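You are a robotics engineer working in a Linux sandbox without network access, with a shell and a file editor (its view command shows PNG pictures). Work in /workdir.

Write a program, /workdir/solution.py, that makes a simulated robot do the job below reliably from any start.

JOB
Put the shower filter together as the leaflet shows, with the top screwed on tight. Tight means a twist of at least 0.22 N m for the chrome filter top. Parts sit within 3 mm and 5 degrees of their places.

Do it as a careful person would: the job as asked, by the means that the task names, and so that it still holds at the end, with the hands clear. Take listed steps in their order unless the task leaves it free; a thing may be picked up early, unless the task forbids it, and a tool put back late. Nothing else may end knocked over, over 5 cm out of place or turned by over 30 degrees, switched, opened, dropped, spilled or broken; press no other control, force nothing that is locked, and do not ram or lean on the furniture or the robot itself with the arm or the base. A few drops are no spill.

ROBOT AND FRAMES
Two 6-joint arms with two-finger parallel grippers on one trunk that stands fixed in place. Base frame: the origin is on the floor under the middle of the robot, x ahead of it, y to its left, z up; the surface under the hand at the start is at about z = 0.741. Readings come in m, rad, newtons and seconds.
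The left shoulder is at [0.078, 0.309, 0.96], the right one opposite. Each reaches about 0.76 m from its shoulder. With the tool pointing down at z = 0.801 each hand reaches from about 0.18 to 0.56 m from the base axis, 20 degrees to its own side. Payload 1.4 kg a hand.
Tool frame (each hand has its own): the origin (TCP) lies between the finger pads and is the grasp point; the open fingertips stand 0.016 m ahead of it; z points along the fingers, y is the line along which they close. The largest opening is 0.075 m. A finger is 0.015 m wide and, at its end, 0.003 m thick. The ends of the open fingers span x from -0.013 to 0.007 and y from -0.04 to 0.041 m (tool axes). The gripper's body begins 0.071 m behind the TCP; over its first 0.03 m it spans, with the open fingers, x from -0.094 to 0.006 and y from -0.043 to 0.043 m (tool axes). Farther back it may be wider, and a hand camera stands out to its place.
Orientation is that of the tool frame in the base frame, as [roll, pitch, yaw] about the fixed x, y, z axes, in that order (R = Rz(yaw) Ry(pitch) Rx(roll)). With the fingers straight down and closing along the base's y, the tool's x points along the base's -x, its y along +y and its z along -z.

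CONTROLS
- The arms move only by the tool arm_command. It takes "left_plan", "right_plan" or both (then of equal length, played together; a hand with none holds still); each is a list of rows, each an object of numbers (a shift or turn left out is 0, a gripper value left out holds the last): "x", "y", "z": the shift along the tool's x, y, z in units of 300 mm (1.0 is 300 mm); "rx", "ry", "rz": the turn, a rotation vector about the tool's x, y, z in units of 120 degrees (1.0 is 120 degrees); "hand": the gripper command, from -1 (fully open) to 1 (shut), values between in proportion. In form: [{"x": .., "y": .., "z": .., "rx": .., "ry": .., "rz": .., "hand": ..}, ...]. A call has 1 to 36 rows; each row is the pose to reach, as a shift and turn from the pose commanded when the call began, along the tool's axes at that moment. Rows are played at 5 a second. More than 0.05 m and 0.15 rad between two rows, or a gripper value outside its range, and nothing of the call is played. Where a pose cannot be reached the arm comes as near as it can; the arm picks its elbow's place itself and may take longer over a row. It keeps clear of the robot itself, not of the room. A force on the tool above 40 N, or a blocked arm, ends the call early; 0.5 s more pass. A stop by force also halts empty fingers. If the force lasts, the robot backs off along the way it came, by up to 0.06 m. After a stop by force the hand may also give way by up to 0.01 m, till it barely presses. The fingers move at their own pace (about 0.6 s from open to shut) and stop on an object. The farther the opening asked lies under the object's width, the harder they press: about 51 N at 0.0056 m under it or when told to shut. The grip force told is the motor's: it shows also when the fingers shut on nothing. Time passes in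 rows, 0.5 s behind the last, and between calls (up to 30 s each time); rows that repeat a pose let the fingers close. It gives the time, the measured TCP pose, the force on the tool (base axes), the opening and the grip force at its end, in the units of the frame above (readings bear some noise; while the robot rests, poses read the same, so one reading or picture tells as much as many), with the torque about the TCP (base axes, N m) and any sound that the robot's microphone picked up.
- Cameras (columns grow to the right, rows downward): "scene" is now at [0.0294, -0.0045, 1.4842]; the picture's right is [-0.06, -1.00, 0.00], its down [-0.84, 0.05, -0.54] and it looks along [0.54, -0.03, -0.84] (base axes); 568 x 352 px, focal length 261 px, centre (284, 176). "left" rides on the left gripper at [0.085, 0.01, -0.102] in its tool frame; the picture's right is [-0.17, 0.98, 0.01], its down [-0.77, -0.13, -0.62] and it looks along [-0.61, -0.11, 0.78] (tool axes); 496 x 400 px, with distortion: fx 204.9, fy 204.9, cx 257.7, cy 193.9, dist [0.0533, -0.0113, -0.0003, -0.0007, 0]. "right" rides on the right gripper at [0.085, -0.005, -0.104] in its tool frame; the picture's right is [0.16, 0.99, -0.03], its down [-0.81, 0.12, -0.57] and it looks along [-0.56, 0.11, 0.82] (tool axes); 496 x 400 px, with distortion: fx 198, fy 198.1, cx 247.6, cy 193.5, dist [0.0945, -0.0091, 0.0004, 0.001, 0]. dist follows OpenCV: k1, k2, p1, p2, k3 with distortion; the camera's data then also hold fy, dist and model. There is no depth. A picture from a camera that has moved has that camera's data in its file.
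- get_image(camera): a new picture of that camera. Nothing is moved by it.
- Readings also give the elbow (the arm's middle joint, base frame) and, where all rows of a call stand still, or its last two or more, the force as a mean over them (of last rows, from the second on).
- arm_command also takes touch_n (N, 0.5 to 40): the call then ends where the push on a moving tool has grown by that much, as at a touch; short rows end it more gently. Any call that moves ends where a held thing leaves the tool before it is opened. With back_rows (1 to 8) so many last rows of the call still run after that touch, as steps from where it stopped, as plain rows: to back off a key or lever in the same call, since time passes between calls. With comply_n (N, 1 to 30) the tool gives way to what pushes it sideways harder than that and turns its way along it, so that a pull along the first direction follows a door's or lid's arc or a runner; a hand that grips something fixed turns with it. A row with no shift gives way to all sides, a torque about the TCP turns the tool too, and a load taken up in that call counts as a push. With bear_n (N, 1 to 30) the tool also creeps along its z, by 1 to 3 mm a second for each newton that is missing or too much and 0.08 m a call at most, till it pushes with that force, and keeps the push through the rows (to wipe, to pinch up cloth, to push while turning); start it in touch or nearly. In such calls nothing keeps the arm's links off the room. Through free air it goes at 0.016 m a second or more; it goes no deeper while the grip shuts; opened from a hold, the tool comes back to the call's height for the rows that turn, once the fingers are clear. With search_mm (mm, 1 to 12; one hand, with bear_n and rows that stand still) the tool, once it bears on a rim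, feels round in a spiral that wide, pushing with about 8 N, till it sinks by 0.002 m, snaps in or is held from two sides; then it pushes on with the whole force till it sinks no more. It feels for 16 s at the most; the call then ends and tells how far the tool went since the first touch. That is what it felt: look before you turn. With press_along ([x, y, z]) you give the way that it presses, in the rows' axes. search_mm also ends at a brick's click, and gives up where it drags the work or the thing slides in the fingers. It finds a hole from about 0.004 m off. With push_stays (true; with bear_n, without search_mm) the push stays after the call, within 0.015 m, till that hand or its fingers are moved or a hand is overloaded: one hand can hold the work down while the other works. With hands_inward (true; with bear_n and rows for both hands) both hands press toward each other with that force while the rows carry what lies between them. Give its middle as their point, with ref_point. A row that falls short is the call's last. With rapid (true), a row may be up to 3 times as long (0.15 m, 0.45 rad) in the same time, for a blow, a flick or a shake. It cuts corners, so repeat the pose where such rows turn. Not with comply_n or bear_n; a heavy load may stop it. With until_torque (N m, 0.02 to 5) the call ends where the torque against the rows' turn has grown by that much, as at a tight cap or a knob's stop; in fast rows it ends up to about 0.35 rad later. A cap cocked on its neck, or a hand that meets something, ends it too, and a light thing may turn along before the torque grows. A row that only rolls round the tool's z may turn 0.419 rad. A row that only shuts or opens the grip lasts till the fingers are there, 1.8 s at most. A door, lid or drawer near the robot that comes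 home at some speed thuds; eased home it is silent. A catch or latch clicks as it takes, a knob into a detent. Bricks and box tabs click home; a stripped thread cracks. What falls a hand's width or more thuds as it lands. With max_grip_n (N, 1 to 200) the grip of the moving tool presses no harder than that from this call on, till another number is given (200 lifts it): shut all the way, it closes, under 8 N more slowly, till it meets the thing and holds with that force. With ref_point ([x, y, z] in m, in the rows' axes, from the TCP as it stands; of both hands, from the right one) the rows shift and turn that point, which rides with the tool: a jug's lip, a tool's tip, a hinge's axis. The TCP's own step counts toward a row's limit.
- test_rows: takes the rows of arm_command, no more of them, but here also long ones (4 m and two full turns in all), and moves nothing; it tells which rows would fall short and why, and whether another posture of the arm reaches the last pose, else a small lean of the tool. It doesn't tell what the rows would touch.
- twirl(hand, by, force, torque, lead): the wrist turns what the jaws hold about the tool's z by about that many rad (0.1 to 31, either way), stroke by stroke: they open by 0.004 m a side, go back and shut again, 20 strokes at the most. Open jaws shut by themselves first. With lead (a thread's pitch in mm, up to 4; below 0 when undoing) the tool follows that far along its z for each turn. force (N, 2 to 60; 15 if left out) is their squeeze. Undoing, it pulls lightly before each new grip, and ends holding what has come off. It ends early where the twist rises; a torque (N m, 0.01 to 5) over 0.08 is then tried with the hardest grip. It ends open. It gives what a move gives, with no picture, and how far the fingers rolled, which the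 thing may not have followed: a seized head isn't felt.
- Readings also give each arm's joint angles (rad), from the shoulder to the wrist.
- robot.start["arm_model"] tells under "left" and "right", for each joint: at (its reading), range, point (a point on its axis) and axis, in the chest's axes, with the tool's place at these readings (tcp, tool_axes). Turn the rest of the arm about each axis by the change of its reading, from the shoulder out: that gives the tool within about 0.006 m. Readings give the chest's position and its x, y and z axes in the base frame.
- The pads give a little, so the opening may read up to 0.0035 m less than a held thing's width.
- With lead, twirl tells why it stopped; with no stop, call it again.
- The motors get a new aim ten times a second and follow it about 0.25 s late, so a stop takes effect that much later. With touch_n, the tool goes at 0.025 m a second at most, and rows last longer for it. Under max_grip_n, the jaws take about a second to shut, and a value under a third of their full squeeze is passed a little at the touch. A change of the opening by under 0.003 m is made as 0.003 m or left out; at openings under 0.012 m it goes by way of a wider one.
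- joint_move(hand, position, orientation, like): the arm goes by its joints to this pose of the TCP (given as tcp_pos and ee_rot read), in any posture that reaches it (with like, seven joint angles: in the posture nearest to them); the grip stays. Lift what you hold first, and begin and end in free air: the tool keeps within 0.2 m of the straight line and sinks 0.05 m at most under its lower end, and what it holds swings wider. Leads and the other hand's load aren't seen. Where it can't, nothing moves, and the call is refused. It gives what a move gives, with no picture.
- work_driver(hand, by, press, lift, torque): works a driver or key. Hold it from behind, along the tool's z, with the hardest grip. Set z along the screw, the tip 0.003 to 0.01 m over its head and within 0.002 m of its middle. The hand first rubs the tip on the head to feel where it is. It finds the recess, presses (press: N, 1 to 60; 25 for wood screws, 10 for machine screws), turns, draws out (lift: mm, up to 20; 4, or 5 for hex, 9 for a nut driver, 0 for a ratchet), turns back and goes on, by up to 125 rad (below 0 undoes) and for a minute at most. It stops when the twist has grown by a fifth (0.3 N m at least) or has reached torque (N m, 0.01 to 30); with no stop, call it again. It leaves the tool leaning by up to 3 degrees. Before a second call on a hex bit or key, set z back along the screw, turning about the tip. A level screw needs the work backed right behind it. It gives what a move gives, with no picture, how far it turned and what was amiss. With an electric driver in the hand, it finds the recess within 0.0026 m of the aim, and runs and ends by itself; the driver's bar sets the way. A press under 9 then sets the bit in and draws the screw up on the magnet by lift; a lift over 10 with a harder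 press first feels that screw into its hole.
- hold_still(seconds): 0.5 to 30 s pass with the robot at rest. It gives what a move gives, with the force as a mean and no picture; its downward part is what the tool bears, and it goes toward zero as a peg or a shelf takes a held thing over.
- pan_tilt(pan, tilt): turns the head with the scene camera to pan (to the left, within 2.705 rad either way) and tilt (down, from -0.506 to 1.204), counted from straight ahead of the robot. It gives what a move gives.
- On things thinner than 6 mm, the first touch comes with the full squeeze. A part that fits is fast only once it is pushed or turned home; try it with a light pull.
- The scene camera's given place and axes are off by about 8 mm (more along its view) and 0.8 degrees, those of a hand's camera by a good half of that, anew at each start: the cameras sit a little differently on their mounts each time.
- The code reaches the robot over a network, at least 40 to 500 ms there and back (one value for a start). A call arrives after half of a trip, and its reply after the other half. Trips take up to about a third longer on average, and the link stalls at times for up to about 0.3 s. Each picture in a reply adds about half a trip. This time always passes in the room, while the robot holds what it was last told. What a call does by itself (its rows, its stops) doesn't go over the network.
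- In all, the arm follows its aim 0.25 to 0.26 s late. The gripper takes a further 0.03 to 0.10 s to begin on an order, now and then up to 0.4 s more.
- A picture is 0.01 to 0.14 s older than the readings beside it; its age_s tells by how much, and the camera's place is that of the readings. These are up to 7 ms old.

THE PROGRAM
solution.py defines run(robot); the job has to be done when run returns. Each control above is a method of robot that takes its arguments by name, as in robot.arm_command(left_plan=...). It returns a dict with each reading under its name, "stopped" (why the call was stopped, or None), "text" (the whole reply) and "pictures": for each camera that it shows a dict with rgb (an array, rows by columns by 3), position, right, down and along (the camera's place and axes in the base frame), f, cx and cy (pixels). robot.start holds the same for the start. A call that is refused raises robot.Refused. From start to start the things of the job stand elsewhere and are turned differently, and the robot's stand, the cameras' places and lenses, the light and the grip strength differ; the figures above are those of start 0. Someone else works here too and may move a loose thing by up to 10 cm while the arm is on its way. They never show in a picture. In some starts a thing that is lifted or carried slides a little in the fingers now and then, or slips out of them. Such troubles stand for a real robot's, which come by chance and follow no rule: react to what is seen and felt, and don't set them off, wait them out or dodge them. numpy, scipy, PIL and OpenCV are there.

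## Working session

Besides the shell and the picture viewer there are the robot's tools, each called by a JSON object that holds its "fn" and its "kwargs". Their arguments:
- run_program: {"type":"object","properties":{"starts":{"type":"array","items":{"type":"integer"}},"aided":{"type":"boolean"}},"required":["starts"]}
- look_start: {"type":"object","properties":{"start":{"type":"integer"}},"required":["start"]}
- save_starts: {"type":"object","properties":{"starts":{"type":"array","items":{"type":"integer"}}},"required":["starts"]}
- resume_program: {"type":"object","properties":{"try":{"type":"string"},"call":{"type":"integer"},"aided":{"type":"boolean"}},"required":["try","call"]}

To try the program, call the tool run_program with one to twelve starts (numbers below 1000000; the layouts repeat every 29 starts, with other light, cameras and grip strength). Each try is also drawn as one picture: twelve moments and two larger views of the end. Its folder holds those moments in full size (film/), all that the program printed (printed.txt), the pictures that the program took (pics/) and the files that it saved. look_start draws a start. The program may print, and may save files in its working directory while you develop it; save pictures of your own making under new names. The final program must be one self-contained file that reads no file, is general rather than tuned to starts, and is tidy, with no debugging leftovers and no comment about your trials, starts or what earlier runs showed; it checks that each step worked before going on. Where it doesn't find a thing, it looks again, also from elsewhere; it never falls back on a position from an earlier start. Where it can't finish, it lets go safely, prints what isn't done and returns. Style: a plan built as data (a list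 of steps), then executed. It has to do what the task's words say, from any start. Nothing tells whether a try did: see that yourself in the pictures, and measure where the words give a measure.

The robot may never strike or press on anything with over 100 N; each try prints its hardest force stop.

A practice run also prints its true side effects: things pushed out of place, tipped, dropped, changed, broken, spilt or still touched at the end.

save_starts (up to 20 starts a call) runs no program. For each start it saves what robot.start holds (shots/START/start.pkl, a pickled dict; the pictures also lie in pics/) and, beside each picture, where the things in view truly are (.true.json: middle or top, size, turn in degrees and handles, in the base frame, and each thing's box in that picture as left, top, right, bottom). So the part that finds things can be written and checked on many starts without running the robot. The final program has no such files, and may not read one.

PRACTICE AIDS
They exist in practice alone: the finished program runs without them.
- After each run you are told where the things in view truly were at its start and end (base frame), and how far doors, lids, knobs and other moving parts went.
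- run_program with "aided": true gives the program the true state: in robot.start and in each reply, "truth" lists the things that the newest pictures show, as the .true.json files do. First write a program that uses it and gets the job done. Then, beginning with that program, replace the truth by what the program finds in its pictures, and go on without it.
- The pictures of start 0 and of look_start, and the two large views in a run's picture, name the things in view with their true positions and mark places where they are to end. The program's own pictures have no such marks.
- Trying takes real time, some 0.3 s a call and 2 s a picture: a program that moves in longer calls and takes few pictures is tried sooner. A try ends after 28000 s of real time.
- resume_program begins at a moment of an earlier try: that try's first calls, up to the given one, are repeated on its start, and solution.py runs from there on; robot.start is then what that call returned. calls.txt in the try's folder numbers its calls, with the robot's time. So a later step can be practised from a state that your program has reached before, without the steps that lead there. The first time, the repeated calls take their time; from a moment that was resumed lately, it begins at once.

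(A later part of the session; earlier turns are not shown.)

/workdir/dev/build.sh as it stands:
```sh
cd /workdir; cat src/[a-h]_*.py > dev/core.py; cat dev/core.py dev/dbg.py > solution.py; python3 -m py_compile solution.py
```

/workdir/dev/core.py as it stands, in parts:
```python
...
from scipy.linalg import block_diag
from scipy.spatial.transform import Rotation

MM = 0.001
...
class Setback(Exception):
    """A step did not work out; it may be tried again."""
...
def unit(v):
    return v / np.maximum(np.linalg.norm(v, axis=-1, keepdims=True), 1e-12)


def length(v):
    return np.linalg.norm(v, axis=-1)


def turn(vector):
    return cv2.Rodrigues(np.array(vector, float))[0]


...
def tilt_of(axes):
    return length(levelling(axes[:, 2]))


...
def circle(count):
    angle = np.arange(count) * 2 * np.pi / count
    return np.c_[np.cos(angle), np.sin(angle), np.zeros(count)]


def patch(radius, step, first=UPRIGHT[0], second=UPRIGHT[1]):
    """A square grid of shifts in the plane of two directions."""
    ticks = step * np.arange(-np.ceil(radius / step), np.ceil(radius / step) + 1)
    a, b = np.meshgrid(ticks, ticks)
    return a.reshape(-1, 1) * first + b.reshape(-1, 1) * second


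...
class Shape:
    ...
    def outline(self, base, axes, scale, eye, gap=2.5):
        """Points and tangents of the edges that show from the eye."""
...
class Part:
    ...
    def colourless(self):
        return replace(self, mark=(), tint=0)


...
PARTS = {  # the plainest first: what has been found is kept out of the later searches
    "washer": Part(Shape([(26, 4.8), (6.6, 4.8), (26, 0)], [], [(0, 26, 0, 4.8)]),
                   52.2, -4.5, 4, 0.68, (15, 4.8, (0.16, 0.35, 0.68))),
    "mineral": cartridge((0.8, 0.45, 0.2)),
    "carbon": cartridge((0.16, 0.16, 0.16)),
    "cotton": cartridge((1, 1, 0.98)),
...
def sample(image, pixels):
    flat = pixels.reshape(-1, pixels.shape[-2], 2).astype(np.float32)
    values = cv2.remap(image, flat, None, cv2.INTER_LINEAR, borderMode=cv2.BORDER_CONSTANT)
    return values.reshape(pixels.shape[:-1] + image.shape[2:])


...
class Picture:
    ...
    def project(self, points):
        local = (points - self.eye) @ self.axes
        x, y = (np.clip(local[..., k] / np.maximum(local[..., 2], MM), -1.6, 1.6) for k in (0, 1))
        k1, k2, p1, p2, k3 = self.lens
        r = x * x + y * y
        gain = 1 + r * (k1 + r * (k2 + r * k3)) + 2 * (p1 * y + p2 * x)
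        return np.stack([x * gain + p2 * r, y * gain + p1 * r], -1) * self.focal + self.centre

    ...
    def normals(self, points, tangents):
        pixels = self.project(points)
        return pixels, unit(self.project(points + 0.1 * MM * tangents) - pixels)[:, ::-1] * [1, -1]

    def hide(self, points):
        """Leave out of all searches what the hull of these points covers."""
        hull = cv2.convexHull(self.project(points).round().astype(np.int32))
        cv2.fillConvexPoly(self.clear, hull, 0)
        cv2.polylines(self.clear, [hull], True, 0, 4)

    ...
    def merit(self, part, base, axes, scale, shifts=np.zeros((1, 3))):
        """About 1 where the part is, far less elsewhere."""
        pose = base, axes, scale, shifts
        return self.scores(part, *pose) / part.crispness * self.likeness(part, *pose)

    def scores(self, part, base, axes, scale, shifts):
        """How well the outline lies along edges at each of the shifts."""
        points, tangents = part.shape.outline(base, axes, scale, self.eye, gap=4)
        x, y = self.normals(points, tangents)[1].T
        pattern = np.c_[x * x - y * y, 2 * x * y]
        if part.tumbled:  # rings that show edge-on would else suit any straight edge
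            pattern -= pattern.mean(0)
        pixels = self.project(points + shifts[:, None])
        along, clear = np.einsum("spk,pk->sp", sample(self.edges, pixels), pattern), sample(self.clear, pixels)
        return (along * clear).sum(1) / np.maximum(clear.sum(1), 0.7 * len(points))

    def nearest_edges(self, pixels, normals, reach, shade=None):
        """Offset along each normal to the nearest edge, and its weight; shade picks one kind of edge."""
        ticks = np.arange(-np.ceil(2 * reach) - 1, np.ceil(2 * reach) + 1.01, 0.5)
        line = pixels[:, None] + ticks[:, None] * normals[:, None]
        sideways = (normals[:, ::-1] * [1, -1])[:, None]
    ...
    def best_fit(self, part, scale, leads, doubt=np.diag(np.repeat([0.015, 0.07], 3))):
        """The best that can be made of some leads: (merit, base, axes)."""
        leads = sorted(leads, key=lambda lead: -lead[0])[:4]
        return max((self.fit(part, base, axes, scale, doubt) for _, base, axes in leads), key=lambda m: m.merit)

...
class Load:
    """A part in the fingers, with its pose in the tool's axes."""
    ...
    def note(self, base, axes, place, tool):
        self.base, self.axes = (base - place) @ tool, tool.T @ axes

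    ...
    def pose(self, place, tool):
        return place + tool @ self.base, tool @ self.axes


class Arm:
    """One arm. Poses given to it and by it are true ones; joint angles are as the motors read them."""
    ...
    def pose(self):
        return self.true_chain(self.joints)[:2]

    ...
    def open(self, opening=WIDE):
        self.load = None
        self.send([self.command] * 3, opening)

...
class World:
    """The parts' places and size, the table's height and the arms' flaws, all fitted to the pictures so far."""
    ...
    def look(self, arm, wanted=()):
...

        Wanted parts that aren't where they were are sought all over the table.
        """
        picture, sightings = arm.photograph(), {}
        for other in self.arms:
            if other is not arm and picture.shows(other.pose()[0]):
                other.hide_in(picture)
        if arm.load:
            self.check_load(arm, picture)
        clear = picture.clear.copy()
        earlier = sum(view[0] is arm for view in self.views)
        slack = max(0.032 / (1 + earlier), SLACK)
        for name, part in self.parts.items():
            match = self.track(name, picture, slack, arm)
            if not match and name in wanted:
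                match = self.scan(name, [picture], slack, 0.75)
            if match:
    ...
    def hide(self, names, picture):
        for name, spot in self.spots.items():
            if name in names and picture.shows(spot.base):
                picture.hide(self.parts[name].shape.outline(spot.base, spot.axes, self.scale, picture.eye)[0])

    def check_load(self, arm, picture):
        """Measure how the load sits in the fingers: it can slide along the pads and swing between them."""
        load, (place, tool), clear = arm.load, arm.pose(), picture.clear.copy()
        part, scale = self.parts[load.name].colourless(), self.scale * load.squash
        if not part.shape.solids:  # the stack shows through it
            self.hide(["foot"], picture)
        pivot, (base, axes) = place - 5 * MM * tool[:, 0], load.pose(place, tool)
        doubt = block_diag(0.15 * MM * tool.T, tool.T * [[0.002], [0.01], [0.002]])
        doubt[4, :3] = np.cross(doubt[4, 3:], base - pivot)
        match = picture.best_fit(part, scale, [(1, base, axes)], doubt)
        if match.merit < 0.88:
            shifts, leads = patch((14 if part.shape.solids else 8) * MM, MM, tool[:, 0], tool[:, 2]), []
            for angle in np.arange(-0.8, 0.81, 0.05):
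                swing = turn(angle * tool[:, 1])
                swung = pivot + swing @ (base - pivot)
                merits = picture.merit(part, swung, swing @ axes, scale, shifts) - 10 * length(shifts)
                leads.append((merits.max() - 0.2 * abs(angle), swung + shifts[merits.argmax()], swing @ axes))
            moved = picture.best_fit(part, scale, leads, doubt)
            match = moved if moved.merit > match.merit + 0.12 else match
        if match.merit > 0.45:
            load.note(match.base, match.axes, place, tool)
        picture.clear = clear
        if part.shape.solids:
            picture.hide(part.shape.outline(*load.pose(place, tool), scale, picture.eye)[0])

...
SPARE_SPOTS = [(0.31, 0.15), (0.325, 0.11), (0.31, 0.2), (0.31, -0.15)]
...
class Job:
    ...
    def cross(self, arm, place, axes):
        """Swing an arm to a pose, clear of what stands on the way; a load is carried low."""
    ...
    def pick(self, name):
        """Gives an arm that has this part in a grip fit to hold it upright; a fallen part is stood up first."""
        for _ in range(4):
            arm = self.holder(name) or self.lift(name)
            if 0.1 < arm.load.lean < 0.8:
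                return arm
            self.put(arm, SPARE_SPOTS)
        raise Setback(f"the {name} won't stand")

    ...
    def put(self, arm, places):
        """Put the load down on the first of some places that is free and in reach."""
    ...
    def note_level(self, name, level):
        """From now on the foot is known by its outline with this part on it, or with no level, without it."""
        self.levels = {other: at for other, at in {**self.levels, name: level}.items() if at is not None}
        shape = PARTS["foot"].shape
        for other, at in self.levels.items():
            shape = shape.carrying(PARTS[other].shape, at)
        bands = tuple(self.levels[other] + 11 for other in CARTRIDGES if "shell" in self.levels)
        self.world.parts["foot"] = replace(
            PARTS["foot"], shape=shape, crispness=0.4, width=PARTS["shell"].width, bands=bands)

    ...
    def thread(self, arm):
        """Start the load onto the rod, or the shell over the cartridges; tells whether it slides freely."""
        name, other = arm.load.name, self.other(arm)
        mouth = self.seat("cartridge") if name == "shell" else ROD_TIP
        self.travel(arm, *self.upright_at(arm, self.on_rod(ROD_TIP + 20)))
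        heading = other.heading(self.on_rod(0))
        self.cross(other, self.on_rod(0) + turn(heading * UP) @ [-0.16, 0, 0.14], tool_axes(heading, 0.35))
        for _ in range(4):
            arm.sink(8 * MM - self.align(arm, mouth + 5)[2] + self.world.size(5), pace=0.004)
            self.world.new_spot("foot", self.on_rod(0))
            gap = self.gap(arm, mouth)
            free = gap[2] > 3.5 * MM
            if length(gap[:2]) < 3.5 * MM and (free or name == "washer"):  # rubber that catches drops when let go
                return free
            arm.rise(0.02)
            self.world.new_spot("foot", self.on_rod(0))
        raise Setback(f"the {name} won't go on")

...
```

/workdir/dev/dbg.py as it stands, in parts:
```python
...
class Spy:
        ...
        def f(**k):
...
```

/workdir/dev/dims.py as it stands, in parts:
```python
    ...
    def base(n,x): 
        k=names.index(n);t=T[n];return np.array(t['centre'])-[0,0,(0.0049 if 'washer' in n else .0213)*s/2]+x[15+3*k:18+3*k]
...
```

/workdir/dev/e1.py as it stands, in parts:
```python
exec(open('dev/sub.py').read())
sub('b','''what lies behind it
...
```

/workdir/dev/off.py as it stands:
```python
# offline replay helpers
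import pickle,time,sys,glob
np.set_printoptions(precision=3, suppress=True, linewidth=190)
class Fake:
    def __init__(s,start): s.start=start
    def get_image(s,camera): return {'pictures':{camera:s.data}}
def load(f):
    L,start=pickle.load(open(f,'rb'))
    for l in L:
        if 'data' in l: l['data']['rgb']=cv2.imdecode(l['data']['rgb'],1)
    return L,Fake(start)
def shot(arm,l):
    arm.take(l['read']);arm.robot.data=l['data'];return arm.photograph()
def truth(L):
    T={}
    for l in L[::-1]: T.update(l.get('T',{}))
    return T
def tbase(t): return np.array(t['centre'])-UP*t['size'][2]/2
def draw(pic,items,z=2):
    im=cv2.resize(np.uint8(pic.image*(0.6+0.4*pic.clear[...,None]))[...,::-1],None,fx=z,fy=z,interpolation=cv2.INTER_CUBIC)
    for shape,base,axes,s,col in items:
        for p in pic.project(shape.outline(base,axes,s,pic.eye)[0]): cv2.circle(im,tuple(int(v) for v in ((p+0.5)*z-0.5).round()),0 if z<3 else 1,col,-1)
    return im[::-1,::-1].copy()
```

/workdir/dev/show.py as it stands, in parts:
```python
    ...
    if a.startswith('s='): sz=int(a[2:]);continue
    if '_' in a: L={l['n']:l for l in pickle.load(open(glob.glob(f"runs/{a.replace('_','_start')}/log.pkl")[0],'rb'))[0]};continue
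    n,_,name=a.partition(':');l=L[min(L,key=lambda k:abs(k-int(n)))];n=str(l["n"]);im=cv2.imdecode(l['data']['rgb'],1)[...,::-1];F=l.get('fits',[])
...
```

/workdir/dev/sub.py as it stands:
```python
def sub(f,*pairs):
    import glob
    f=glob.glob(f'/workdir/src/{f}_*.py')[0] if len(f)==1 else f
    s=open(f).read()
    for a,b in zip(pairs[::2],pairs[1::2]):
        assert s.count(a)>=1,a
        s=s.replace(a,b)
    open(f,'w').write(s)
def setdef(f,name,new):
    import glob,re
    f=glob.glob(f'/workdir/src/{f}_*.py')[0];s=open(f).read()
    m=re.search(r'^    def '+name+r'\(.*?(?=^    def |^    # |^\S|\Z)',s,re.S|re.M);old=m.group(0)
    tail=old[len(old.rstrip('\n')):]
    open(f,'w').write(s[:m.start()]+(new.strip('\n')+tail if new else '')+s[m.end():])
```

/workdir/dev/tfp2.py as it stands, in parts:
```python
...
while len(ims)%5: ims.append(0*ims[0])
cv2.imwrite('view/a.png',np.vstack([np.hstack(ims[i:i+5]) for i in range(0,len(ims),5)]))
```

```bash
cd /workdir && export OMP_NUM_THREADS=1; for s in 4 6 9; do echo == $s; awk '/SLIPPED/{f=1} f' runs/046_start$s/trace.txt | grep -v "look . s" | cut -c1-170 | head -18;  awk '/SLIPPED/{f=1} f' runs/046_start$s/trace.txt | grep -E "shut|sta[0-9]" | awk '{printf "%s %s %s; ",$1,$3,$4}'; echo; done
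```

```text
== 4
511 SLIPPED
513 SETBACK the foot slipped out of the fingers foo[313. -38. 749.] t36 y2.0
513 recover
525 ident foot [260. -110.] 3 m72 [292.6 -35.6 766.7] t90 T [298. -88. 776.] t90
531 ident foot [280. -50.] 3 m39 [299.6 -42.4 769.2] t48 T [298. -88. 776.] t90
538 ident foot [290. 10.] 3 m35 [297. -59.8 748.] t30 T [298. -88. 776.] t90
538 lift foot
542 reach [-1.9 -1. -1.5] [-1.6 -0.9 -5.3]
545 reach [-0.4 -0.5 1.8] [-2. -1.3 -3.8]
546 reach [0.2 -0.2 0.5] [-1.9 -1.4 -3.3]
550 shut 54.7 36.7
550 SETBACK the right fingers didn't get the hold they should
550 recover
552 lift foot
555 reach [-2. -1.4 -0.9] [-1.7 -1.2 -4.7]
558 reach [-0.6 -1. 0.6] [-2.2 -2. -4.2]
559 reach [0.7 -0.1 -0.1] [-1.6 -2.1 -4.3]
563 shut 55.8 36.8
541 r sta111; 543 r sta120; 547 r sta112; 550 54.7 36.7; 554 r sta123; 556 r sta127; 560 r sta115; 563 55.8 36.8; 567 r sta118; 570 r sta132; 574 r sta113; 577 56.0 37.5; 581 r sta121; 583 r sta128; 587 r sta109; 590 56.0 35.6; 594 r sta122; 596 r sta131; 600 r sta116; 603 55.4 31.1; 607 r sta120; 609 r sta129; 615 r sta111; 618 56.0 31.3; 622 r sta112; 624 r sta122; 628 r sta107; 631 56.2 31.1; 
== 6
515 SLIPPED
517 SETBACK the foot slipped out of the fingers foo[303. -45. 735.] t36 y178.0
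517 recover
529 ident foot [260. -120.] 3 m75 [295.9 -41.4 762.3] t89 T [287. -98. 764.] t90
529 lift foot
533 reach [1.4 -0.2 2.4] [-1.6 -1. -1.8]
536 reach [-0.8 -0.5 -2.3] [-2.3 -1.5 -3.8]
537 reach [-0.2 -0.7 0.3] [-2.4 -2.1 -3.5]
541 shut 55.0 34.9
541 SETBACK the right fingers didn't get the hold they should
541 recover
543 lift foot
546 reach [-2.9 -1.7 0.2] [-2.5 -1.4 -3.8]
549 reach [-0.5 -0. 0.5] [-2.9 -1.4 -3.4]
550 reach [0.3 0.3 0.3] [-2.6 -1.2 -3.1]
554 shut 56.5 37.2
554 SETBACK the right fingers didn't get the hold they should
554 recover
531 r sta123; 534 r sta136; 538 r sta126; 541 55.0 34.9; 545 r sta120; 547 r sta130; 551 r sta121; 554 56.5 37.2; 558 r sta115; 560 r sta123; 564 r sta123; 567 56.5 37.5; 571 r sta119; 574 r sta130; 578 r sta123; 581 56.5 37.9; 585 r sta121; 588 r sta127; 592 r sta123; 595 56.5 37.4; 599 r sta119; 602 r sta134; 606 r sta126; 609 56.5 38.0; 613 r sta120; 616 r sta134; 620 r sta124; 623 56.5 37.4; 
== 9
542 SLIPPED
544 SETBACK the foot slipped out of the fingers foo[326. -5. 746.] t0 y-170.0
544 recover
555 ident foot [250. -90.] 3 m68 [282.1 -30.3 769.6] t90 T [294. -82. 774.] t90
561 ident foot [340. 0.] 3 m20 [390.4 -21.4 756.5] t48 T [294. -82. 774.] t90
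567 ident foot [280. 0.] 3 m18 [301.3 -76.8 770.4] t54 T [294. -82. 774.] t90
567 lift foot
570 reach [-1.5 -0. 0.3] [-1.2 -0. -3.7]
573 reach [0.6 -2.7 0.3] [-0.7 -2.3 -3.5]
574 reach [0.3 0.4 1.1] [-0.4 -1.9 -2.6]
578 shut 53.0 31.2
578 SETBACK the right fingers didn't get the hold they should
578 recover
580 lift foot
583 reach [-2. -0.9 0.1] [-1.7 -0.7 -3.9]
586 reach [-0.2 -0.7 0.5] [-1.9 -1.4 -3.4]
587 reach [1. 0.2 0.6] [-1. -1.2 -2.9]
591 shut 55.4 31.3
569 r sta98; 571 r sta121; 575 r sta117; 578 53.0 31.2; 582 r sta116; 584 r sta127; 588 r sta117; 591 55.4 31.3; 595 r sta115; 598 r sta119; 602 r sta113; 605 55.5 30.8; 609 r sta115; 611 r sta122; 615 r sta118; 618 55.5 31.8; 622 r sta117; 624 r sta121; 628 r sta117; 631 55.4 35.9; 635 r sta115; 637 r sta118; 641 r sta121; 644 55.4 37.5; 648 r sta116; 650 r sta122; 654 r sta117; 657 55.4 37.4; 
```

```bash
cd /workdir && export OMP_NUM_THREADS=1; awk '/SLIPPED/{f=1} f' runs/046_start2/trace.txt | grep -v "look . s[01]" | cut -c1-170 | head -24; echo; grep -B12 -A3 "SETBACK the right fingers" runs/046_start3/trace.txt | head -17 | cut -c1-170; echo; grep -B7 -A10 "in the way" runs/046_start8/trace.txt | cut -c1-170; echo; awk '/STEP put on the shell/{f=1} /STEP put on the top/{f=0} f' runs/046_start9/trace.txt | cut -c1-190
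```

```text
499 SLIPPED
501 SETBACK the foot slipped out of the fingers foo[314. -37. 739.] t36 y80.0
501 recover
513 ident foot [290. -90.] 3 m60 [306.1 -44.7 764.7] t90 T [327. -87. 766.] t90
519 ident foot [280. 0.] 3 m25 [295.7 -51.6 746.4] t21 T [327. -87. 766.] t90
525 ident foot [340. 0.] 3 m21 [405.8 54.7 763.] t50 T [327. -87. 766.] t90
525 lift foot
527 look r sta120 s0.941
528 reach [-2.9 2.6 0.7] [-2.5 2.2 -3.4]
529 look r sta116 s0.941
531 reach [-1.6 0.7 0.] [-3.8 2.8 -3.4]
532 reach [-0.1 1. -0.] [-3.9 3.6 -3.4]
533 look r sta111 s0.941
536 shut 52.2 31.2
537 rise [0.4 -1.6 19.5]
538 look r sta64 sta108 s0.941 L[-17.6 0.5 68.1] op51.7 t72.5/T73
538 put
539 > stopped in row 4 (right hand): the held thing left the tool; the commanded pose is now the measured one
539 SETBACK the foot slipped out of the fingers foo[328. -93. 724.] t73 y58.0
539 recover
547 ident foot [303.7 -45.7] 3 m13 [304.9 -25.2 765.5] t49 T [165. -174. 766.] t90
555 ident foot [280. 0.] 3 m14 [234.7 57.5 755.2] t42 T [165. -174. 766.] t90
561 ident foot [340. 0.] 3 m21 [407.7 56.2 759.9] t50 T [165. -174. 766.] t90
567 ident foot [200. -200.] 3 m20 [189.4 -209. 754.8] t37 T [165. -174. 766.] t90

277 inspect foot
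280 look r sta98 s1.011
280 level shell 23.8 seat 24.8 she[0. -1. 25.] t0 y-159.0 foo[336. 0. 746.] t0 y-8.0
280 STEP put on the top clock 575 real 784
282 lift top
284 look r top81 s1.011
285 reach [-0.4 0.3 -0.6] [-0.4 0.3 -4.5]
286 look r top94 s1.011
288 reach [-3.1 0.3 -5.6] [-3.1 0.5 -9.3]
289 reach [-1.2 -0.8 -0.7] [-4.1 -0.2 -9.9]
290 look r top96 s1.011
293 shut 65.6 24.9
293 SETBACK the right fingers didn't get the hold they should
293 recover
295 lift top
297 look r top97 s1.012
--

100 STEP put on the first cartridge clock 192 real 292
102 lift carbon
104 look l car89 s1.012
105 reach [-1.1 -1.4 -1.5] [-0.9 -1.2 -5.3]
106 look l car79 s1.012
108 reach [-2.7 -0.6 -3.4] [-3.2 -1.7 -8.2]
111 reach [-3.8 3.2 -6.] [-2.2 -1.6 -6.3]
111 SETBACK something is in the way of the left fingers
111 recover
113 lift carbon
115 look l car83 s1.012
116 reach [-0.8 2.7 -1.1] [-0.7 2.3 -4.9]
117 look l car84 s1.013
119 reach [-2.3 -1. -5.7] [-2.7 1.4 -9.8]
120 reach [-0.7 -0.4 -0.5] [-3.2 1.1 -10.2]
121 look l car69 s1.013
124 shut 44.0 15.1
125 rise [-0.1 0.1 19.6]

213 STEP put on the shell clock 347 real 499
215 lift shell
217 look l she104 s0.949
218 reach [-1.4 -1.4 -0.9] [-1.2 -1.2 -4.8]
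219 look l she100 s0.952
221 reach [-1.2 2.9 -6.4] [-2.3 1.2 -10.3]
224 reach [1.1 0.4 1.7] [-0.3 1.6 -6.3]
225 look l she118 s0.954
228 shut 50.2 20.7
229 rise [-2.2 1. 16.8]
230 look l she88 s0.954 L[11.5 0.6 31.6] op50.2 t1.1/T1
232 align
234 gap she82 she110 sta142 sta137 see [8.4 -1.1 112.1] L[9.5 0.5 34.5] op50.2 t0.8/T1 est [6.2 -0.6 113.9] true [8. -2. 112.] ft0
237 gap she111 sta131 sta128 see [-0.3 1.1 91.3] L[9.5 0.5 34.5] op50.2 t0.2/T0 est [-1.4 0.6 91.8] true [0. 0. 92.] ft0
240 gap she106 sta130 sta129 see [0.1 0.9 90.8] L[9.5 0.4 34.5] op50.2 t0.1/T0 est [-1. 0.4 90.7] true [1. -1. 91.] ft0
243 gap she106 sta130 sta135 see [-0.7 0.2 88.4] L[9.6 0.4 34.5] op50.2 t0.1/T0 est [-1.4 -0.7 88.9] true [0. -2. 88.] ft0
246 gap she81 she94 sta130 sta133 see [-3.3 3.4 66.6] L[10.2 0.4 39.8] op50.2 t9.3/T0 est [-0.6 -2.8 72.2] true [-1. -2. 77.] ft0
247 rise [-0.1 1. 20.]
247 align
249 gap she99 sta132 sta128 see [-1.6 1.4 95.6] L[10.2 0.4 39.8] op50.2 t9.6/T0 est [-1. -1.1 92.3] true [-1. -1. 96.] ft0
252 gap she96 sta131 sta132 see [-1. 1.2 89.8] L[10. 0.5 39.8] op50.2 t0.3/T10 est [0.2 -2.9 84.8] true [-4. 2. 89.] ft0
255 gap she96 sta128 sta129 see [-1.2 1.8 90.5] L[9.9 0.5 39.8] op50.2 t0.3/T10 est [1.7 -4.2 85.7] true [-2. 1. 90.] ft0
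258 gap she91 sta133 sta129 see [-1.7 1.1 89.9] L[9.8 0.6 39.8] op50.2 t0.4/T10 est [1.2 -5. 85.1] true [-3. 0. 89.] ft0
261 gap she94 sta123 sta130 see [0.8 0.8 77.5] L[10.1 0.5 39.8] op50.2 t0.3/T9 est [3.7 -5.1 84.7] true [0. 0. 89.] ft0
264 gap she93 sta128 sta130 see [-0.2 -1. 99.6] L[10.1 0.5 39.8] op50.2 t0.1/T10 est [1.5 -5.2 94.5] true [-3. 0. 99.] ft0
267 gap she98 sta127 sta127 see [0.3 -0.3 91.2] L[10.1 0.5 39.8] op50.2 t0.1/T10 est [2.4 -4.9 86.1] true [-2. 1. 90.] ft0
270 gap she96 sta123 sta136 see [7.9 -8.3 89.5] L[9.8 0.4 39.8] op50.2 t3.3/T12 est [10.5 -14.4 85.2] true [5. -8. 90.] ft0
271 rise [0.2 0.8 20.2]
271 align
273 gap she113 sta136 sta134 see [9. -10.6 104.9] L[9.9 0.2 39.7] op50.2 t3.0/T12 est [10.1 -13.1 105.4] true [5. -7. 108.] ft0
276 gap she106 sta128 sta126 see [-1. 3.6 94.2] L[9.9 0.3 39.7] op50.2 t0.1/T9 est [1. -1. 89.1] true [-3. 5. 93.] ft0
279 gap she98 sta133 sta129 see [-0.2 0.9 90.3] L[9.8 0.3 39.7] op50.2 t0.3/T9 est [2.8 -4.9 85.4] true [-2. 1. 89.] ft0
282 gap she100 sta127 sta130 see [-0.6 1.2 90.9] L[9.7 0.4 39.7] op50.2 t0.0/T9 est [2.5 -4.6 85.9] true [-2. 1. 90.] ft0
285 gap she103 sta126 sta134 see [1. -1.5 78.2] L[9.7 0.5 39.7] op50.2 t0.3/T9 est [4.1 -7.1 85.3] true [-1. -1. 89.] ft0
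288 gap she93 sta121 sta128 see [-0.2 -1. 95.5] L[9.9 0.5 39.7] op50.2 t0.2/T9 est [2.4 -5.6 93.3] true [-2. 0. 97.] ft0
291 gap she103 sta126 sta126 see [1. 0.5 93.3] L[9.8 0.5 39.6] op50.2 t0.3/T9 est [3.4 -4.3 88.2] true [-1. 1. 92.] ft0
294 gap she100 sta134 sta129 see [-0.5 0.9 90.6] L[9.6 0.6 39.7] op50.2 t0.4/T9 est [2.5 -4.9 85.6] true [-2. 1. 89.] ft0
297 gap she90 sta128 sta136 see [8.4 -9.3 89.5] L[9.5 0.5 39.6] op50.2 t3.2/T11 est [10.3 -14. 85.4] true [5. -6. 89.] ft0
298 rise [-0. 1. 20.2]
298 align
300 gap she109 sta136 sta133 see [7. -8.1 108.9] L[9.6 0.3 39.5] op50.2 t3.0/T11 est [9.6 -12.6 105.5] true [4. -6. 108.] ft0
303 gap she103 sta135 sta130 see [-0.9 1.6 91.2] L[9.4 0.4 39.5] op50.2 t0.2/T8 est [2.1 -4.3 86.8] true [-2. 2. 90.] ft0
306 gap she101 sta133 sta132 see [0.4 -0.2 90.1] L[9.4 0.5 39.5] op50.2 t0.1/T8 est [3.4 -6. 85.6] true [-2. 0. 89.] ft0
309 gap she104 sta131 sta137 see [7.7 -8.5 89.7] L[9.1 0.5 39.4] op50.2 t3.0/T11 est [10.4 -14.5 85.3] true [5. -7. 89.] ft0
310 rise [-0.1 1.1 20.8]
310 SETBACK the shell won't go on she[5. -7. 84.] t11 y113.0
310 recover
314 align
316 gap she91 sta140 sta138 see [-4.1 4.1 121.4] L[9.2 0.5 39.3] op50.2 t0.5/T7 est [-1.2 0.5 116.7] true [-6. 5. 119.] ft0
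319 gap she106 sta128 sta136 see [0.3 2.1 87.2] L[9.2 0.5 39.3] op50.2 t0.1/T7 est [3.3 -3.6 83.2] true [-2. 3. 86.] ft0
322 gap she101 sta130 sta135 see [-0.9 0.3 89.6] L[9.2 0.5 39.3] op50.2 t0.3/T8 est [2.2 -5.3 85.2] true [-3. 1. 88.] ft0
325 gap she103 sta131 sta134 see [0.1 -0.2 89.3] L[9.1 0.6 39.3] op50.2 t0.1/T8 est [3.3 -5.7 84.7] true [-2. 1. 88.] ft0
328 gap she108 sta130 sta137 see [8.1 -8.9 89.6] L[8.7 0.6 39.1] op50.2 t3.2/T10 est [11. -14.6 85.6] true [5. -7. 89.] ft0
329 rise [-0.5 0.8 22.1]
329 align
331 gap she113 sta140 sta135 see [7.1 -8.1 109.5] L[8.7 0.5 39.] op50.1 t3.2/T10 est [10.4 -13.5 107.6] true [4. -6. 109.] ft0
334 gap she113 sta126 sta130 see [0.7 -0. 91.5] L[8.8 0.5 39.] op50.1 t0.1/T7 est [3.8 -5.7 88.] true [-1. 0. 91.] ft0
337 gap she113 sta130 sta133 see [-0.7 1.5 90.5] L[8.7 0.6 39.] op50.1 t0.0/T7 est [2.4 -4.2 86.] true [-2. 2. 89.] ft0
340 gap she111 sta131 sta134 see [-1. 0.1 88.5] L[8.7 0.6 39.] op50.1 t0.0/T7 est [2.3 -5.4 85.5] true [-3. 1. 88.] ft0
343 gap she111 sta130 sta135 see [-1.2 0.3 87.4] L[8.7 0.6 38.9] op50.1 t0.1/T7 est [2. -5.3 83.9] true [-3. 1. 87.] ft0
346 gap she118 sta131 sta135 see [0.4 0.6 89.] L[8.7 0.7 38.9] op50.1 t0.1/T7 est [3.7 -4.9 85.4] true [-1. 1. 88.] ft0
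349 gap she85 she85 sta119 sta131 see [0.7 -0.7 76.8] L[8.8 0.6 38.9] op50.1 t0.2/T7 est [3.5 -5.2 73.6] true [-2. 1. 76.] ft0
349 threaded True
349 lower
350 reach [-0.4 0.7 0.2] [-0.5 0.5 -3.4]
351 reach [-0.1 0.3 -0.4] [-0.6 0.7 -3.7]
352 reach [-0.6 1. -2.3] [-1.1 1.6 -5.7]
353 reach [-1.4 1.3 -0.9] [-2.3 2.7 -6.5]
354 reach [-1. 0.9 0.4] [-3.1 3.5 -6.1]
356 inspect foot
359 look l sta98 s0.952
359 level shell 24.3 seat 24.8 she[0. 0. 23.] t0 y115.0 foo[334. -3. 746.] t0 y-129.0
```

```bash
cd /workdir && export OMP_NUM_THREADS=1; cat > dev/showone.py <<'E'
# showone.py run n:name[:index] ... : one fit each
import sys,pickle,cv2,numpy as np,glob
ims=[];cols=3;sz=600
for a in sys.argv[1:]:
    if a.startswith('c='): cols=int(a[2:]);continue
    if a.startswith('s='): sz=int(a[2:]);continue
    if '_' in a: L={l['n']:l for l in pickle.load(open(f"runs/{a.replace('_','_start')}/log.pkl",'rb'))[0]};continue
    n,name,i=(a.split(':')+['0'])[:3];l=L[int(n)];im=cv2.imdecode(l['data']['rgb'],1)[...,::-1];f=[f for f in l['fits'] if f['name'].startswith(name)][int(i)];px=f['px']
    c=(px.max(0)+px.min(0))/2;k=-sz/((px.max(0)-px.min(0)).max()*1.25);M=np.array([[k,0,sz/2-k*c[0]],[0,k,sz/2-k*c[1]]]);im=cv2.warpAffine(im,M,(sz,sz),flags=cv2.INTER_CUBIC)
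    for q in px@M[:,:2].T+M[:,2]: cv2.circle(im,tuple(int(v) for v in q.round()),1,(0,0,255),-1)
    cv2.putText(im,'%s m%d'%(a,f['merit']*100),(3,14),0,0.5,(0,255,255),1);ims.append(im)
cols=min(cols,len(ims))
while len(ims)%cols: ims.append(ims[0]*0)
cv2.imwrite('view/a.png',np.vstack([np.hstack(ims[i:i+cols]) for i in range(0,len(ims),cols)]))
E
python3 dev/showone.py 046_9 242:she 245:she 245:she:1 248:she 251:she 345:she
```

```text
(no output)
```

View /workdir/view/a.png

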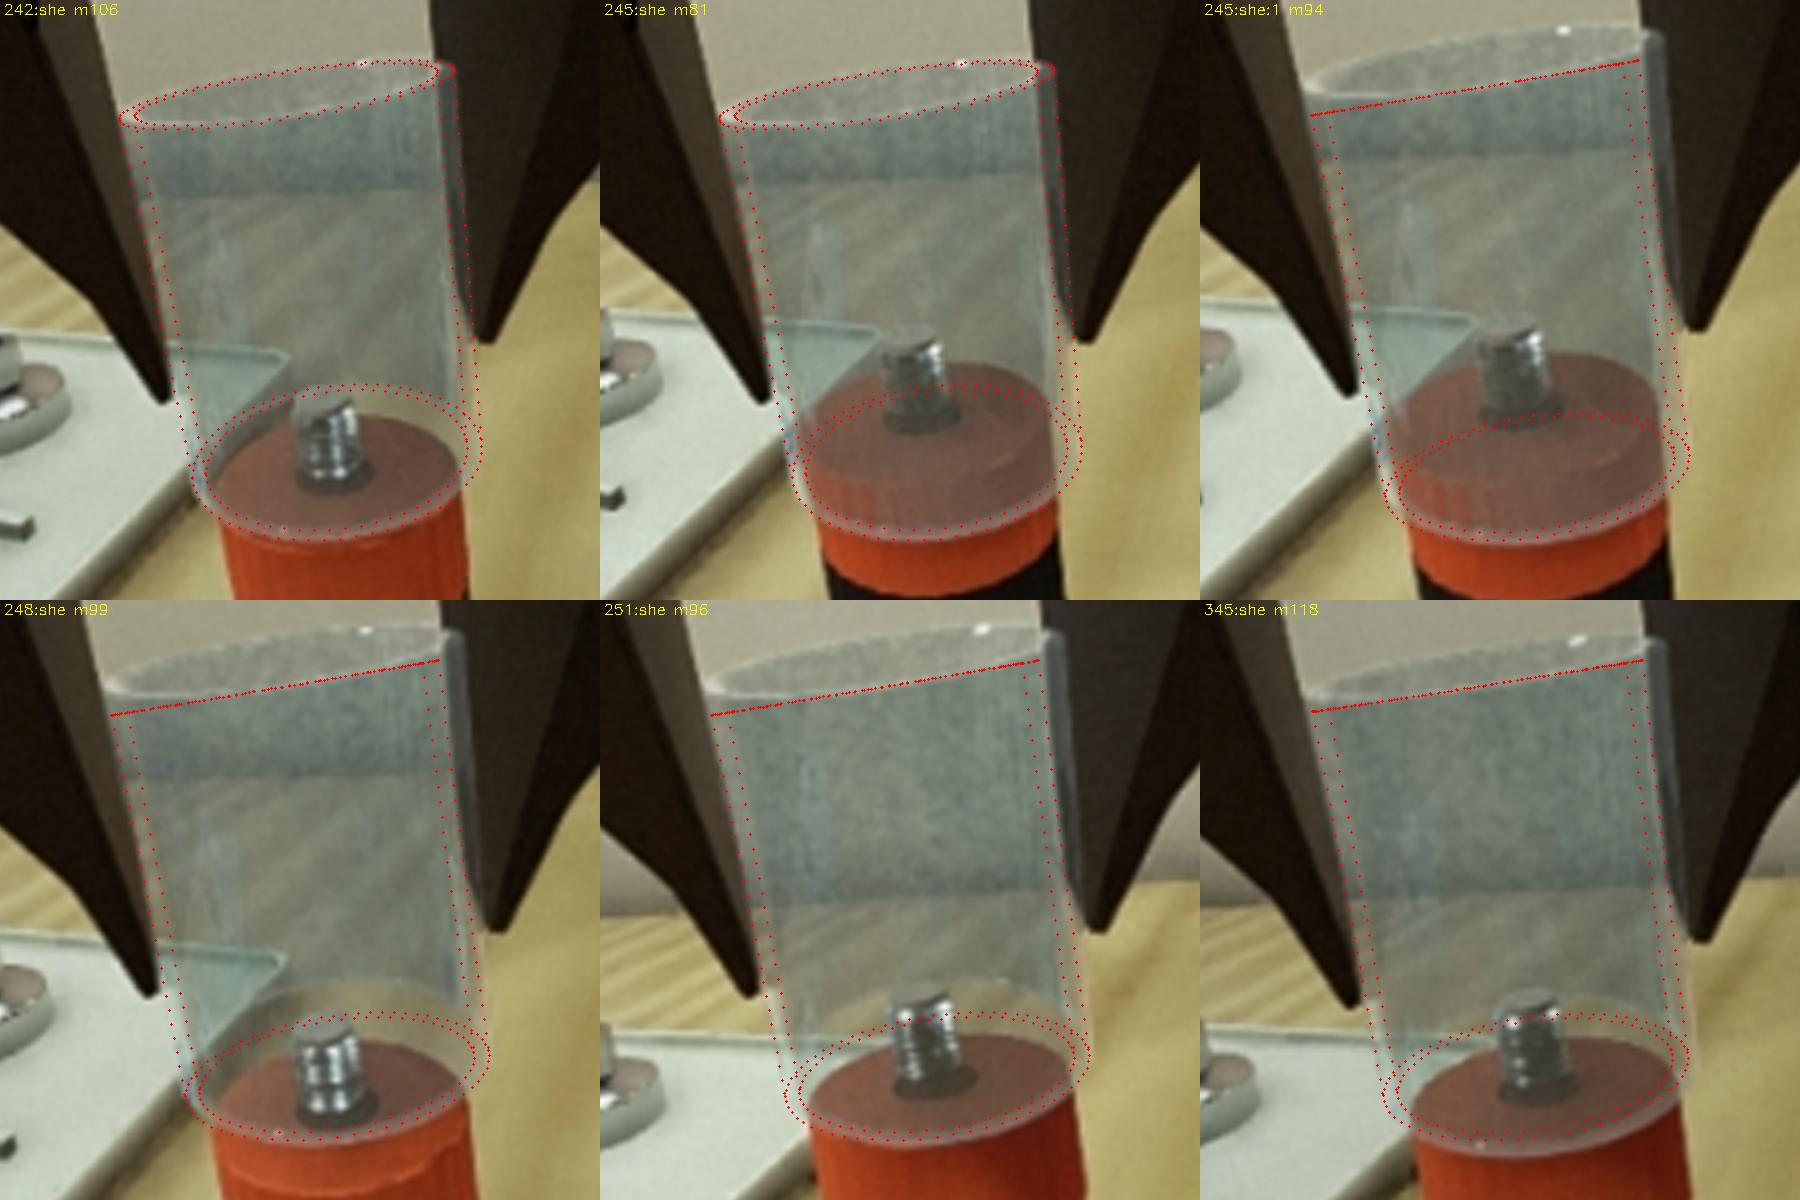

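```bash
cd /workdir && export OMP_NUM_THREADS=1; cp dev/core.py /tmp/core_old.py; python3 - <<'E'
exec(open('dev/sub.py').read())
setdef('c','scores','''
    def scores(self, part, base, axes, scale, shifts):
        """How well the outline lies along edges at each of the shifts; where it runs double, it counts once."""
        points, tangents = part.shape.outline(base, axes, scale, self.eye, gap=4)
        x, y = self.normals(points, tangents)[1].T
        pattern = np.c_[x * x - y * y, 2 * x * y]
        if part.tumbled:  # rings that show edge-on would else suit any straight edge
            pattern -= pattern.mean(0)
        flat = unit(points - self.eye) * length(points - self.eye).mean()
        weight = 1 / np.exp(-(cdist(flat, flat) / (2.8 * MM)) ** 2).sum(1)
        pixels = self.project(points + shifts[:, None])
        along = np.einsum("spk,pk->sp", sample(self.edges, pixels), pattern)
        clear = sample(self.clear, pixels) * weight
        return (along * clear).sum(1) / np.maximum(clear.sum(1), 0.7 * weight.sum())
''')
sub('a','from scipy.spatial.transform','from scipy.spatial.distance import cdist\nfrom scipy.spatial.transform')
sub('g','width=PARTS["shell"].width, bands=bands','width=54, fingertips=48, bands=bands')
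E
sh dev/build.sh; cat > dev/tmer.py <<'E'
exec(open('dev/core.py').read());exec(open('dev/off.py').read());O={};exec(open('/tmp/core_old.py').read(),O)
np.set_printoptions(precision=2);R={}
for d in sorted(glob.glob('runs/044*')+glob.glob('runs/046*')):
    L,rb=load(d+'/log.pkl');A={h:Arm(rb,h) for h in('left','right')}
    for l in L:
        if l['cam']=='scene' or (A[l['cam']].mount is not None and not l.get('fits')) or l['n']>380: continue
        p=shot(A[l['cam']],l)
        for f in l.get('fits',[]):
            if f['name']=='stack' or f['merit']<0.3: continue
            p.eye,p.axes=f['eye'],f['cam'];a=(PARTS[f['name']],f['base'],f['axes'],f['scale'],np.zeros((1,3)));c=a[0].crispness
            o,n=O['Picture'].scores(p,*a)[0]/c,p.scores(*a)[0]/c;T=l['T'].get(f['name'])
            if not T: continue
            e=length(f['base']+f['axes'][:,2]*a[0].shape.height/2000-T['centre']);ok=e<0.025 and abs(np.degrees(tilt_of(f['axes']))-T['tilt'])<5
            R.setdefault((f['name'],'near' if length(f['base']-p.eye)<0.18 else 'far',bool(ok)),[]).append((o,n))
            if d.endswith('046_start9') and f['name']=='shell' and 225<l['n']<256: print(l['n'],ok,'%.2f %.2f'%(o,n))
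for k,v in sorted(R.items()):
    v=np.array(v);q=[2,10,50] if k[2] else [50,90,100];print(k,len(v),np.percentile(v[:,0],q),np.percentile(v[:,1],q))
E
python3 dev/tmer.py
```

```text
230 True 0.89 0.92
233 True 0.85 0.84
233 True 1.10 1.09
236 True 1.31 1.37
239 True 1.29 1.37
242 True 1.34 1.40
245 True 1.17 1.25
245 False 1.09 1.03
248 False 1.00 0.96
251 False 0.99 0.88
254 False 0.99 0.91
('carbon', 'far', False) 26 [0.74 1.01 1.06] [0.82 1.03 1.07]
('carbon', 'far', True) 429 [0.43 0.47 0.96] [0.43 0.46 1.  ]
('carbon', 'near', True) 201 [0.62 0.68 0.81] [0.62 0.69 0.81]
('cotton', 'far', False) 1 [0.3 0.3 0.3] [0.28 0.28 0.28]
('cotton', 'far', True) 513 [0.26 0.31 0.84] [0.24 0.3  0.88]
('cotton', 'near', False) 1 [0.84 0.84 0.84] [0.6 0.6 0.6]
('cotton', 'near', True) 249 [0.52 0.76 0.84] [0.5  0.77 0.85]
('foot', 'far', False) 14 [0.69 1.   1.04] [0.81 1.06 1.1 ]
('foot', 'far', True) 400 [0.64 0.81 0.94] [0.69 0.85 0.99]
('foot', 'near', True) 7 [0.41 0.45 0.97] [0.42 0.45 0.99]
('mineral', 'far', False) 17 [0.81 1.01 1.06] [0.91 1.06 1.09]
('mineral', 'far', True) 435 [0.36 0.4  0.91] [0.35 0.4  0.96]
('mineral', 'near', True) 163 [0.8  0.87 0.95] [0.81 0.87 0.95]
('shell', 'far', False) 77 [0.73 1.21 1.6 ] [0.77 1.34 1.6 ]
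('shell', 'far', True) 603 [0.43 0.59 1.06] [0.44 0.68 1.12]
('shell', 'near', False) 74 [0.82 1.07 1.13] [0.62 0.92 1.03]
('shell', 'near', True) 144 [0.5  0.76 1.01] [0.49 0.71 0.96]
('top', 'far', False) 55 [0.62 0.78 0.99] [0.56 0.82 0.96]
('top', 'far', True) 525 [0.44 0.63 1.04] [0.43 0.65 1.08]
('top', 'near', True) 163 [0.8  0.91 1.06] [0.79 0.88 1.06]
('washer', 'far', False) 13 [0.96 1.01 1.11] [0.98 1.03 1.12]
('washer', 'far', True) 247 [0.31 0.36 0.9 ] [0.27 0.29 0.93]
('washer', 'near', True) 254 [0.66 0.73 0.81] [0.68 0.76 0.83]
```

```bash
cd /workdir && export OMP_NUM_THREADS=1; python3 - <<'E'
exec(open('dev/sub.py').read())
setdef('f','check_load','''
    def check_load(self, arm, picture):
        """Measure how the load sits in the fingers: it can slide along the pads and swing between them."""
        load, (place, tool), clear = arm.load, arm.pose(), picture.clear.copy()
        part, scale = self.parts[load.name].colourless(), self.scale * load.squash
        if not part.shape.solids:  # the stack shows through it
            self.hide(["foot"], picture)
        pivot, (base, axes) = place - 5 * MM * tool[:, 0], load.pose(place, tool)
        doubt = block_diag(0.15 * MM * tool.T, tool.T * [[0.002], [0.01], [0.002]])
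        doubt[4, :3] = np.cross(doubt[4, 3:], base - pivot)
        shifts, leads = patch((14 if part.shape.solids else 8) * MM, MM, tool[:, 0], tool[:, 2]), []
        for angle in np.arange(-0.8, 0.81, 0.05):
            swing = turn(angle * tool[:, 1])
            swung = pivot + swing @ (base - pivot)
            merits = picture.merit(part, swung, swing @ axes, scale, shifts) - 10 * length(shifts)
            leads.append((merits.max() - 0.2 * abs(angle), swung + shifts[merits.argmax()], swing @ axes))
        stayed, moved = (picture.best_fit(part, scale, some, doubt) for some in ([(1, base, axes)], leads))
        match = moved if moved.merit > stayed.merit + 0.12 else stayed
        if match.merit > 0.45:
            load.note(match.base, match.axes, place, tool)
        picture.clear = clear
        if part.shape.solids:
            picture.hide(part.shape.outline(*load.pose(place, tool), scale, picture.eye)[0])
''')
sub('g','''        raise Setback(f"the {name} won't go on")''','''        self.put(arm, SPARE_SPOTS)
        raise Setback(f"the {name} won't go on in this grip")''')
E
sh dev/build.sh; cat > dev/tload.py <<'E'
# replay check_load for one part through the logged carries; prints tilt error against truth
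exec(open('dev/core.py').read());exec(open('dev/off.py').read());name=sys.argv[1]
for d in sorted(sum((glob.glob('runs/'+r+'*') for r in sys.argv[2:]),[])):
    L,rb=load(d+'/log.pkl');A={h:Arm(rb,h) for h in('left','right')};w=World(tuple(A.values()));o='';t0=time.time()
    for l in L:
        if l['cam']=='scene': continue
        a=A[l['cam']];F=l.get('fits',[])
        if a.mount is None: shot(a,l)
        held=F and F[0]['name']==name and l['read'][l['cam']+'_finger_force']>2 and l['read'][l['cam']+'_opening']<0.069 and length(F[0]['base']-F[0]['eye'])<0.18
        if not held: a.load=None;continue
        p=shot(a,l);f=F[0];X=p.axes@f['cam'].T
        if not a.load: a.load=Load(name,0,p.eye+X@(f['base']-f['eye']),X@f['axes'],*a.pose())
        w.scale=f['scale'];w.spots={};S=[g for g in F if g['name']=='stack']
        if S and name=='shell':
            h=cv2.convexHull(S[0]['px'].round().astype(np.int32));cv2.fillConvexPoly(p.clear,h,0);cv2.polylines(p.clear,[h],True,0,4)
        b0,l0=a.load.base.copy(),a.load.lean;w.check_load(a,p);ax=X.T@a.load.pose(*a.pose())[1]
        o+=' %d'%round(np.degrees(tilt_of(ax))-l['T'][name]['tilt'])+('[%d:%.0fmm,%.0fd]'%(l['n'],length(a.load.base-b0)*1000,np.degrees(a.load.lean-l0)) if length(a.load.base-b0)>0.0015 else '')
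    print(d[5:],o,'%.0fs'%(time.time()-t0),flush=True)
E
python3 dev/tload.py shell 046 037 > /tmp/a.txt & python3 dev/tload.py shell 044 045; wait; cat /tmp/a.txt
```

```text
044_start18  0s
044_start19  -1 -1 -1 1[251:5mm,2d] -2 -2 1s
044_start20  0 0 0 1 1 1 1s
044_start21  0 0 -1 0 0 0 1s
044_start25  1 -1 -1 -1 -1 -1 1s
044_start26  0 0[281:4mm,3d] 1 1[287:4mm,6d] 16[290:4mm,18d] -1[293:4mm,4d] 19[296:4mm,-2d] -19 4 4 4 -1[311:4mm,-17d] -1 -1 -1 -1 -1 -1 -1 -1 -1 4s
044_start27  0 1 0 -1 -1 1s
044_start28  0s
045_start0  1[263:2mm,0d] 0 -1 -1 2[275:2mm,3d] 1s
045_start1  0 -1 -1 -1 0 -1 -1 1s
045_start18  0 -1 -1 0 -1 0 0 -1 -1 2s
045_start28  0 0 1 -1 1 1s
037_start10  0s
037_start11  0 0 -1 0 -1 -1 -1 -1 0[336:4mm,-3d] -1 -1 2s
037_start12  0 0 -2 -1 -2 -1 0 0 -1 -1 19[296:7mm,20d] 3 4 2s
037_start13  0s
037_start14  3 -1 0 0 0 0 0 1s
037_start15  1 0 0 0 0 1s
037_start16  0s
037_start17  0 1[258:2mm,2d] 2 2[264:14mm,-6d] 2[267:11mm,6d] 31[270:10mm,28d] 1s
046_start2  1 0[250:4mm,-1d] -1 -1 -1 1s
046_start3  0[251:2mm,0d] 1 0 0 0 0 0 1s
046_start4  1[246:4mm,-0d] -1 0 0 1[258:8mm,-2d] 0 0 0 0 2s
046_start5  1 0 -1 0 -1 1s
046_start6  1 0 -1 -1 -1 -1 -1 -1 1s
046_start7  1 1 0 0 0 1s
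046_start8  2[265:2mm,2d] 0 -1 -1 -1 -1 -1 1s
046_start9  0[230:6mm,0d] 1 0 0 0 0 0 0 0 -1 0 -1 -1 0 0 0 0 0 0 0 0 0 1 0 0 0 0 0 1 0 0 0 0 0 0 0 0 0 0 7s
```

```bash
cd /workdir && export OMP_NUM_THREADS=1; for r in 044_start26 037_start17; do awk '/STEP put on the shell/{f=1} /STEP put on the top/{f=0} f' runs/$r/trace.txt | grep -E "gap|L\[" | sed -E 's/sta[0-9]+ //g; s/est \[[^]]*\] //; s/op[0-9.]+ //' | cut -c1-150 | head -14; done; python3 dev/showone.py s=500 044_26 278:she 287:she 290:she 296:she 037_12 296:she 037_17 270:she
```

```text
278 look r she93 s1.027 L[5.1 0.5 32.7] t0.2/T0
282 gap she41 she82 see [-1.9 0.9 116.4] L[7.5 0.5 35.3] t3.7/T4 true [0. 2. 116.5] ft0
285 gap she81 she93 see [-1.9 0.3 108.6] L[7. 0.4 32.1] t10.6/T0 true [0. 2. 99.5] ft0
288 gap she47 she70 see [1.4 5.3 96.8] L[10.7 0.6 34.1] t7.0/T6 true [-1. 2. 95.5] ft0
291 gap she53 she73 see [-0.3 -4.2 89.5] L[14.2 0.5 38.1] t10.3/T1 true [1. -2. 92.5] ft0
294 gap she42 she57 see [10.4 11.4 92.2] L[-2.7 0.5 43.6] t14.0/T11 true [-5. -6. 90.5] ft0
297 gap she60 she77 see [-11.7 -15.4 101.3] L[12.9 0.5 33.3] t22.6/T3 true [-8. -11. 99.5] ft0
300 gap she63 she82 see [3.3 4.8 102.8] L[8.9 0.5 33.3] t12.7/T20 true [-3. -2. 100.5] ft0
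303 gap she50 she54 see [-2.6 -1.7 91.9] L[9.2 0.5 33.4] t0.3/T7 true [-4. -3. 89.5] ft0
306 gap she58 she61 see [-0.6 -3.2 94.8] L[9.3 0.5 33.5] t0.4/T7 true [-2. -4. 93.5] ft0
309 gap she41 she50 see [-2.1 -5.2 87.1] L[9.3 0.5 33.5] t0.3/T7 true [-2. -4. 83.5] ft0
312 gap she67 she68 see [-0.4 -2.9 107.2] L[9. 0.5 33.6] t0.2/T7 true [-2. -5. 104.5] ft0
315 gap she44 she57 see [2.6 0.1 91.2] L[12.7 0.4 38.8] t2.9/T7 true [0. -3. 94.5] ft0
318 gap she40 she70 see [-1.9 -1.5 100.] L[6.8 0.4 35.7] t2.7/T10 true [-5. -5. 99.5] ft0
255 look r she93 s0.959 L[8.3 0.5 32.8] t0.3/T0
259 gap she85 she100 see [-0.9 -0. 117.3] L[9.5 0.4 30.6] t1.2/T1 true [-1. -2. 118.5] ft0
262 gap she80 she97 see [-4.9 1.1 95.5] L[9.9 0.3 29.9] t2.4/T1 true [-3. 1. 92.5] ft0
265 gap she78 she92 see [1.8 0.6 90.] L[9.5 0.4 30.6] t3.2/T4 true [1. -1. 88.5] ft0
268 gap she89 see [0.6 -0.1 90.4] L[9.6 0.3 30.5] t0.3/T1 true [2. 0. 88.5] ft0
271 gap she60 she79 see [-1.2 -2.4 78.6] L[10.7 0.4 28.7] t6.1/T1 true [2. -1. 75.5] ft0
```

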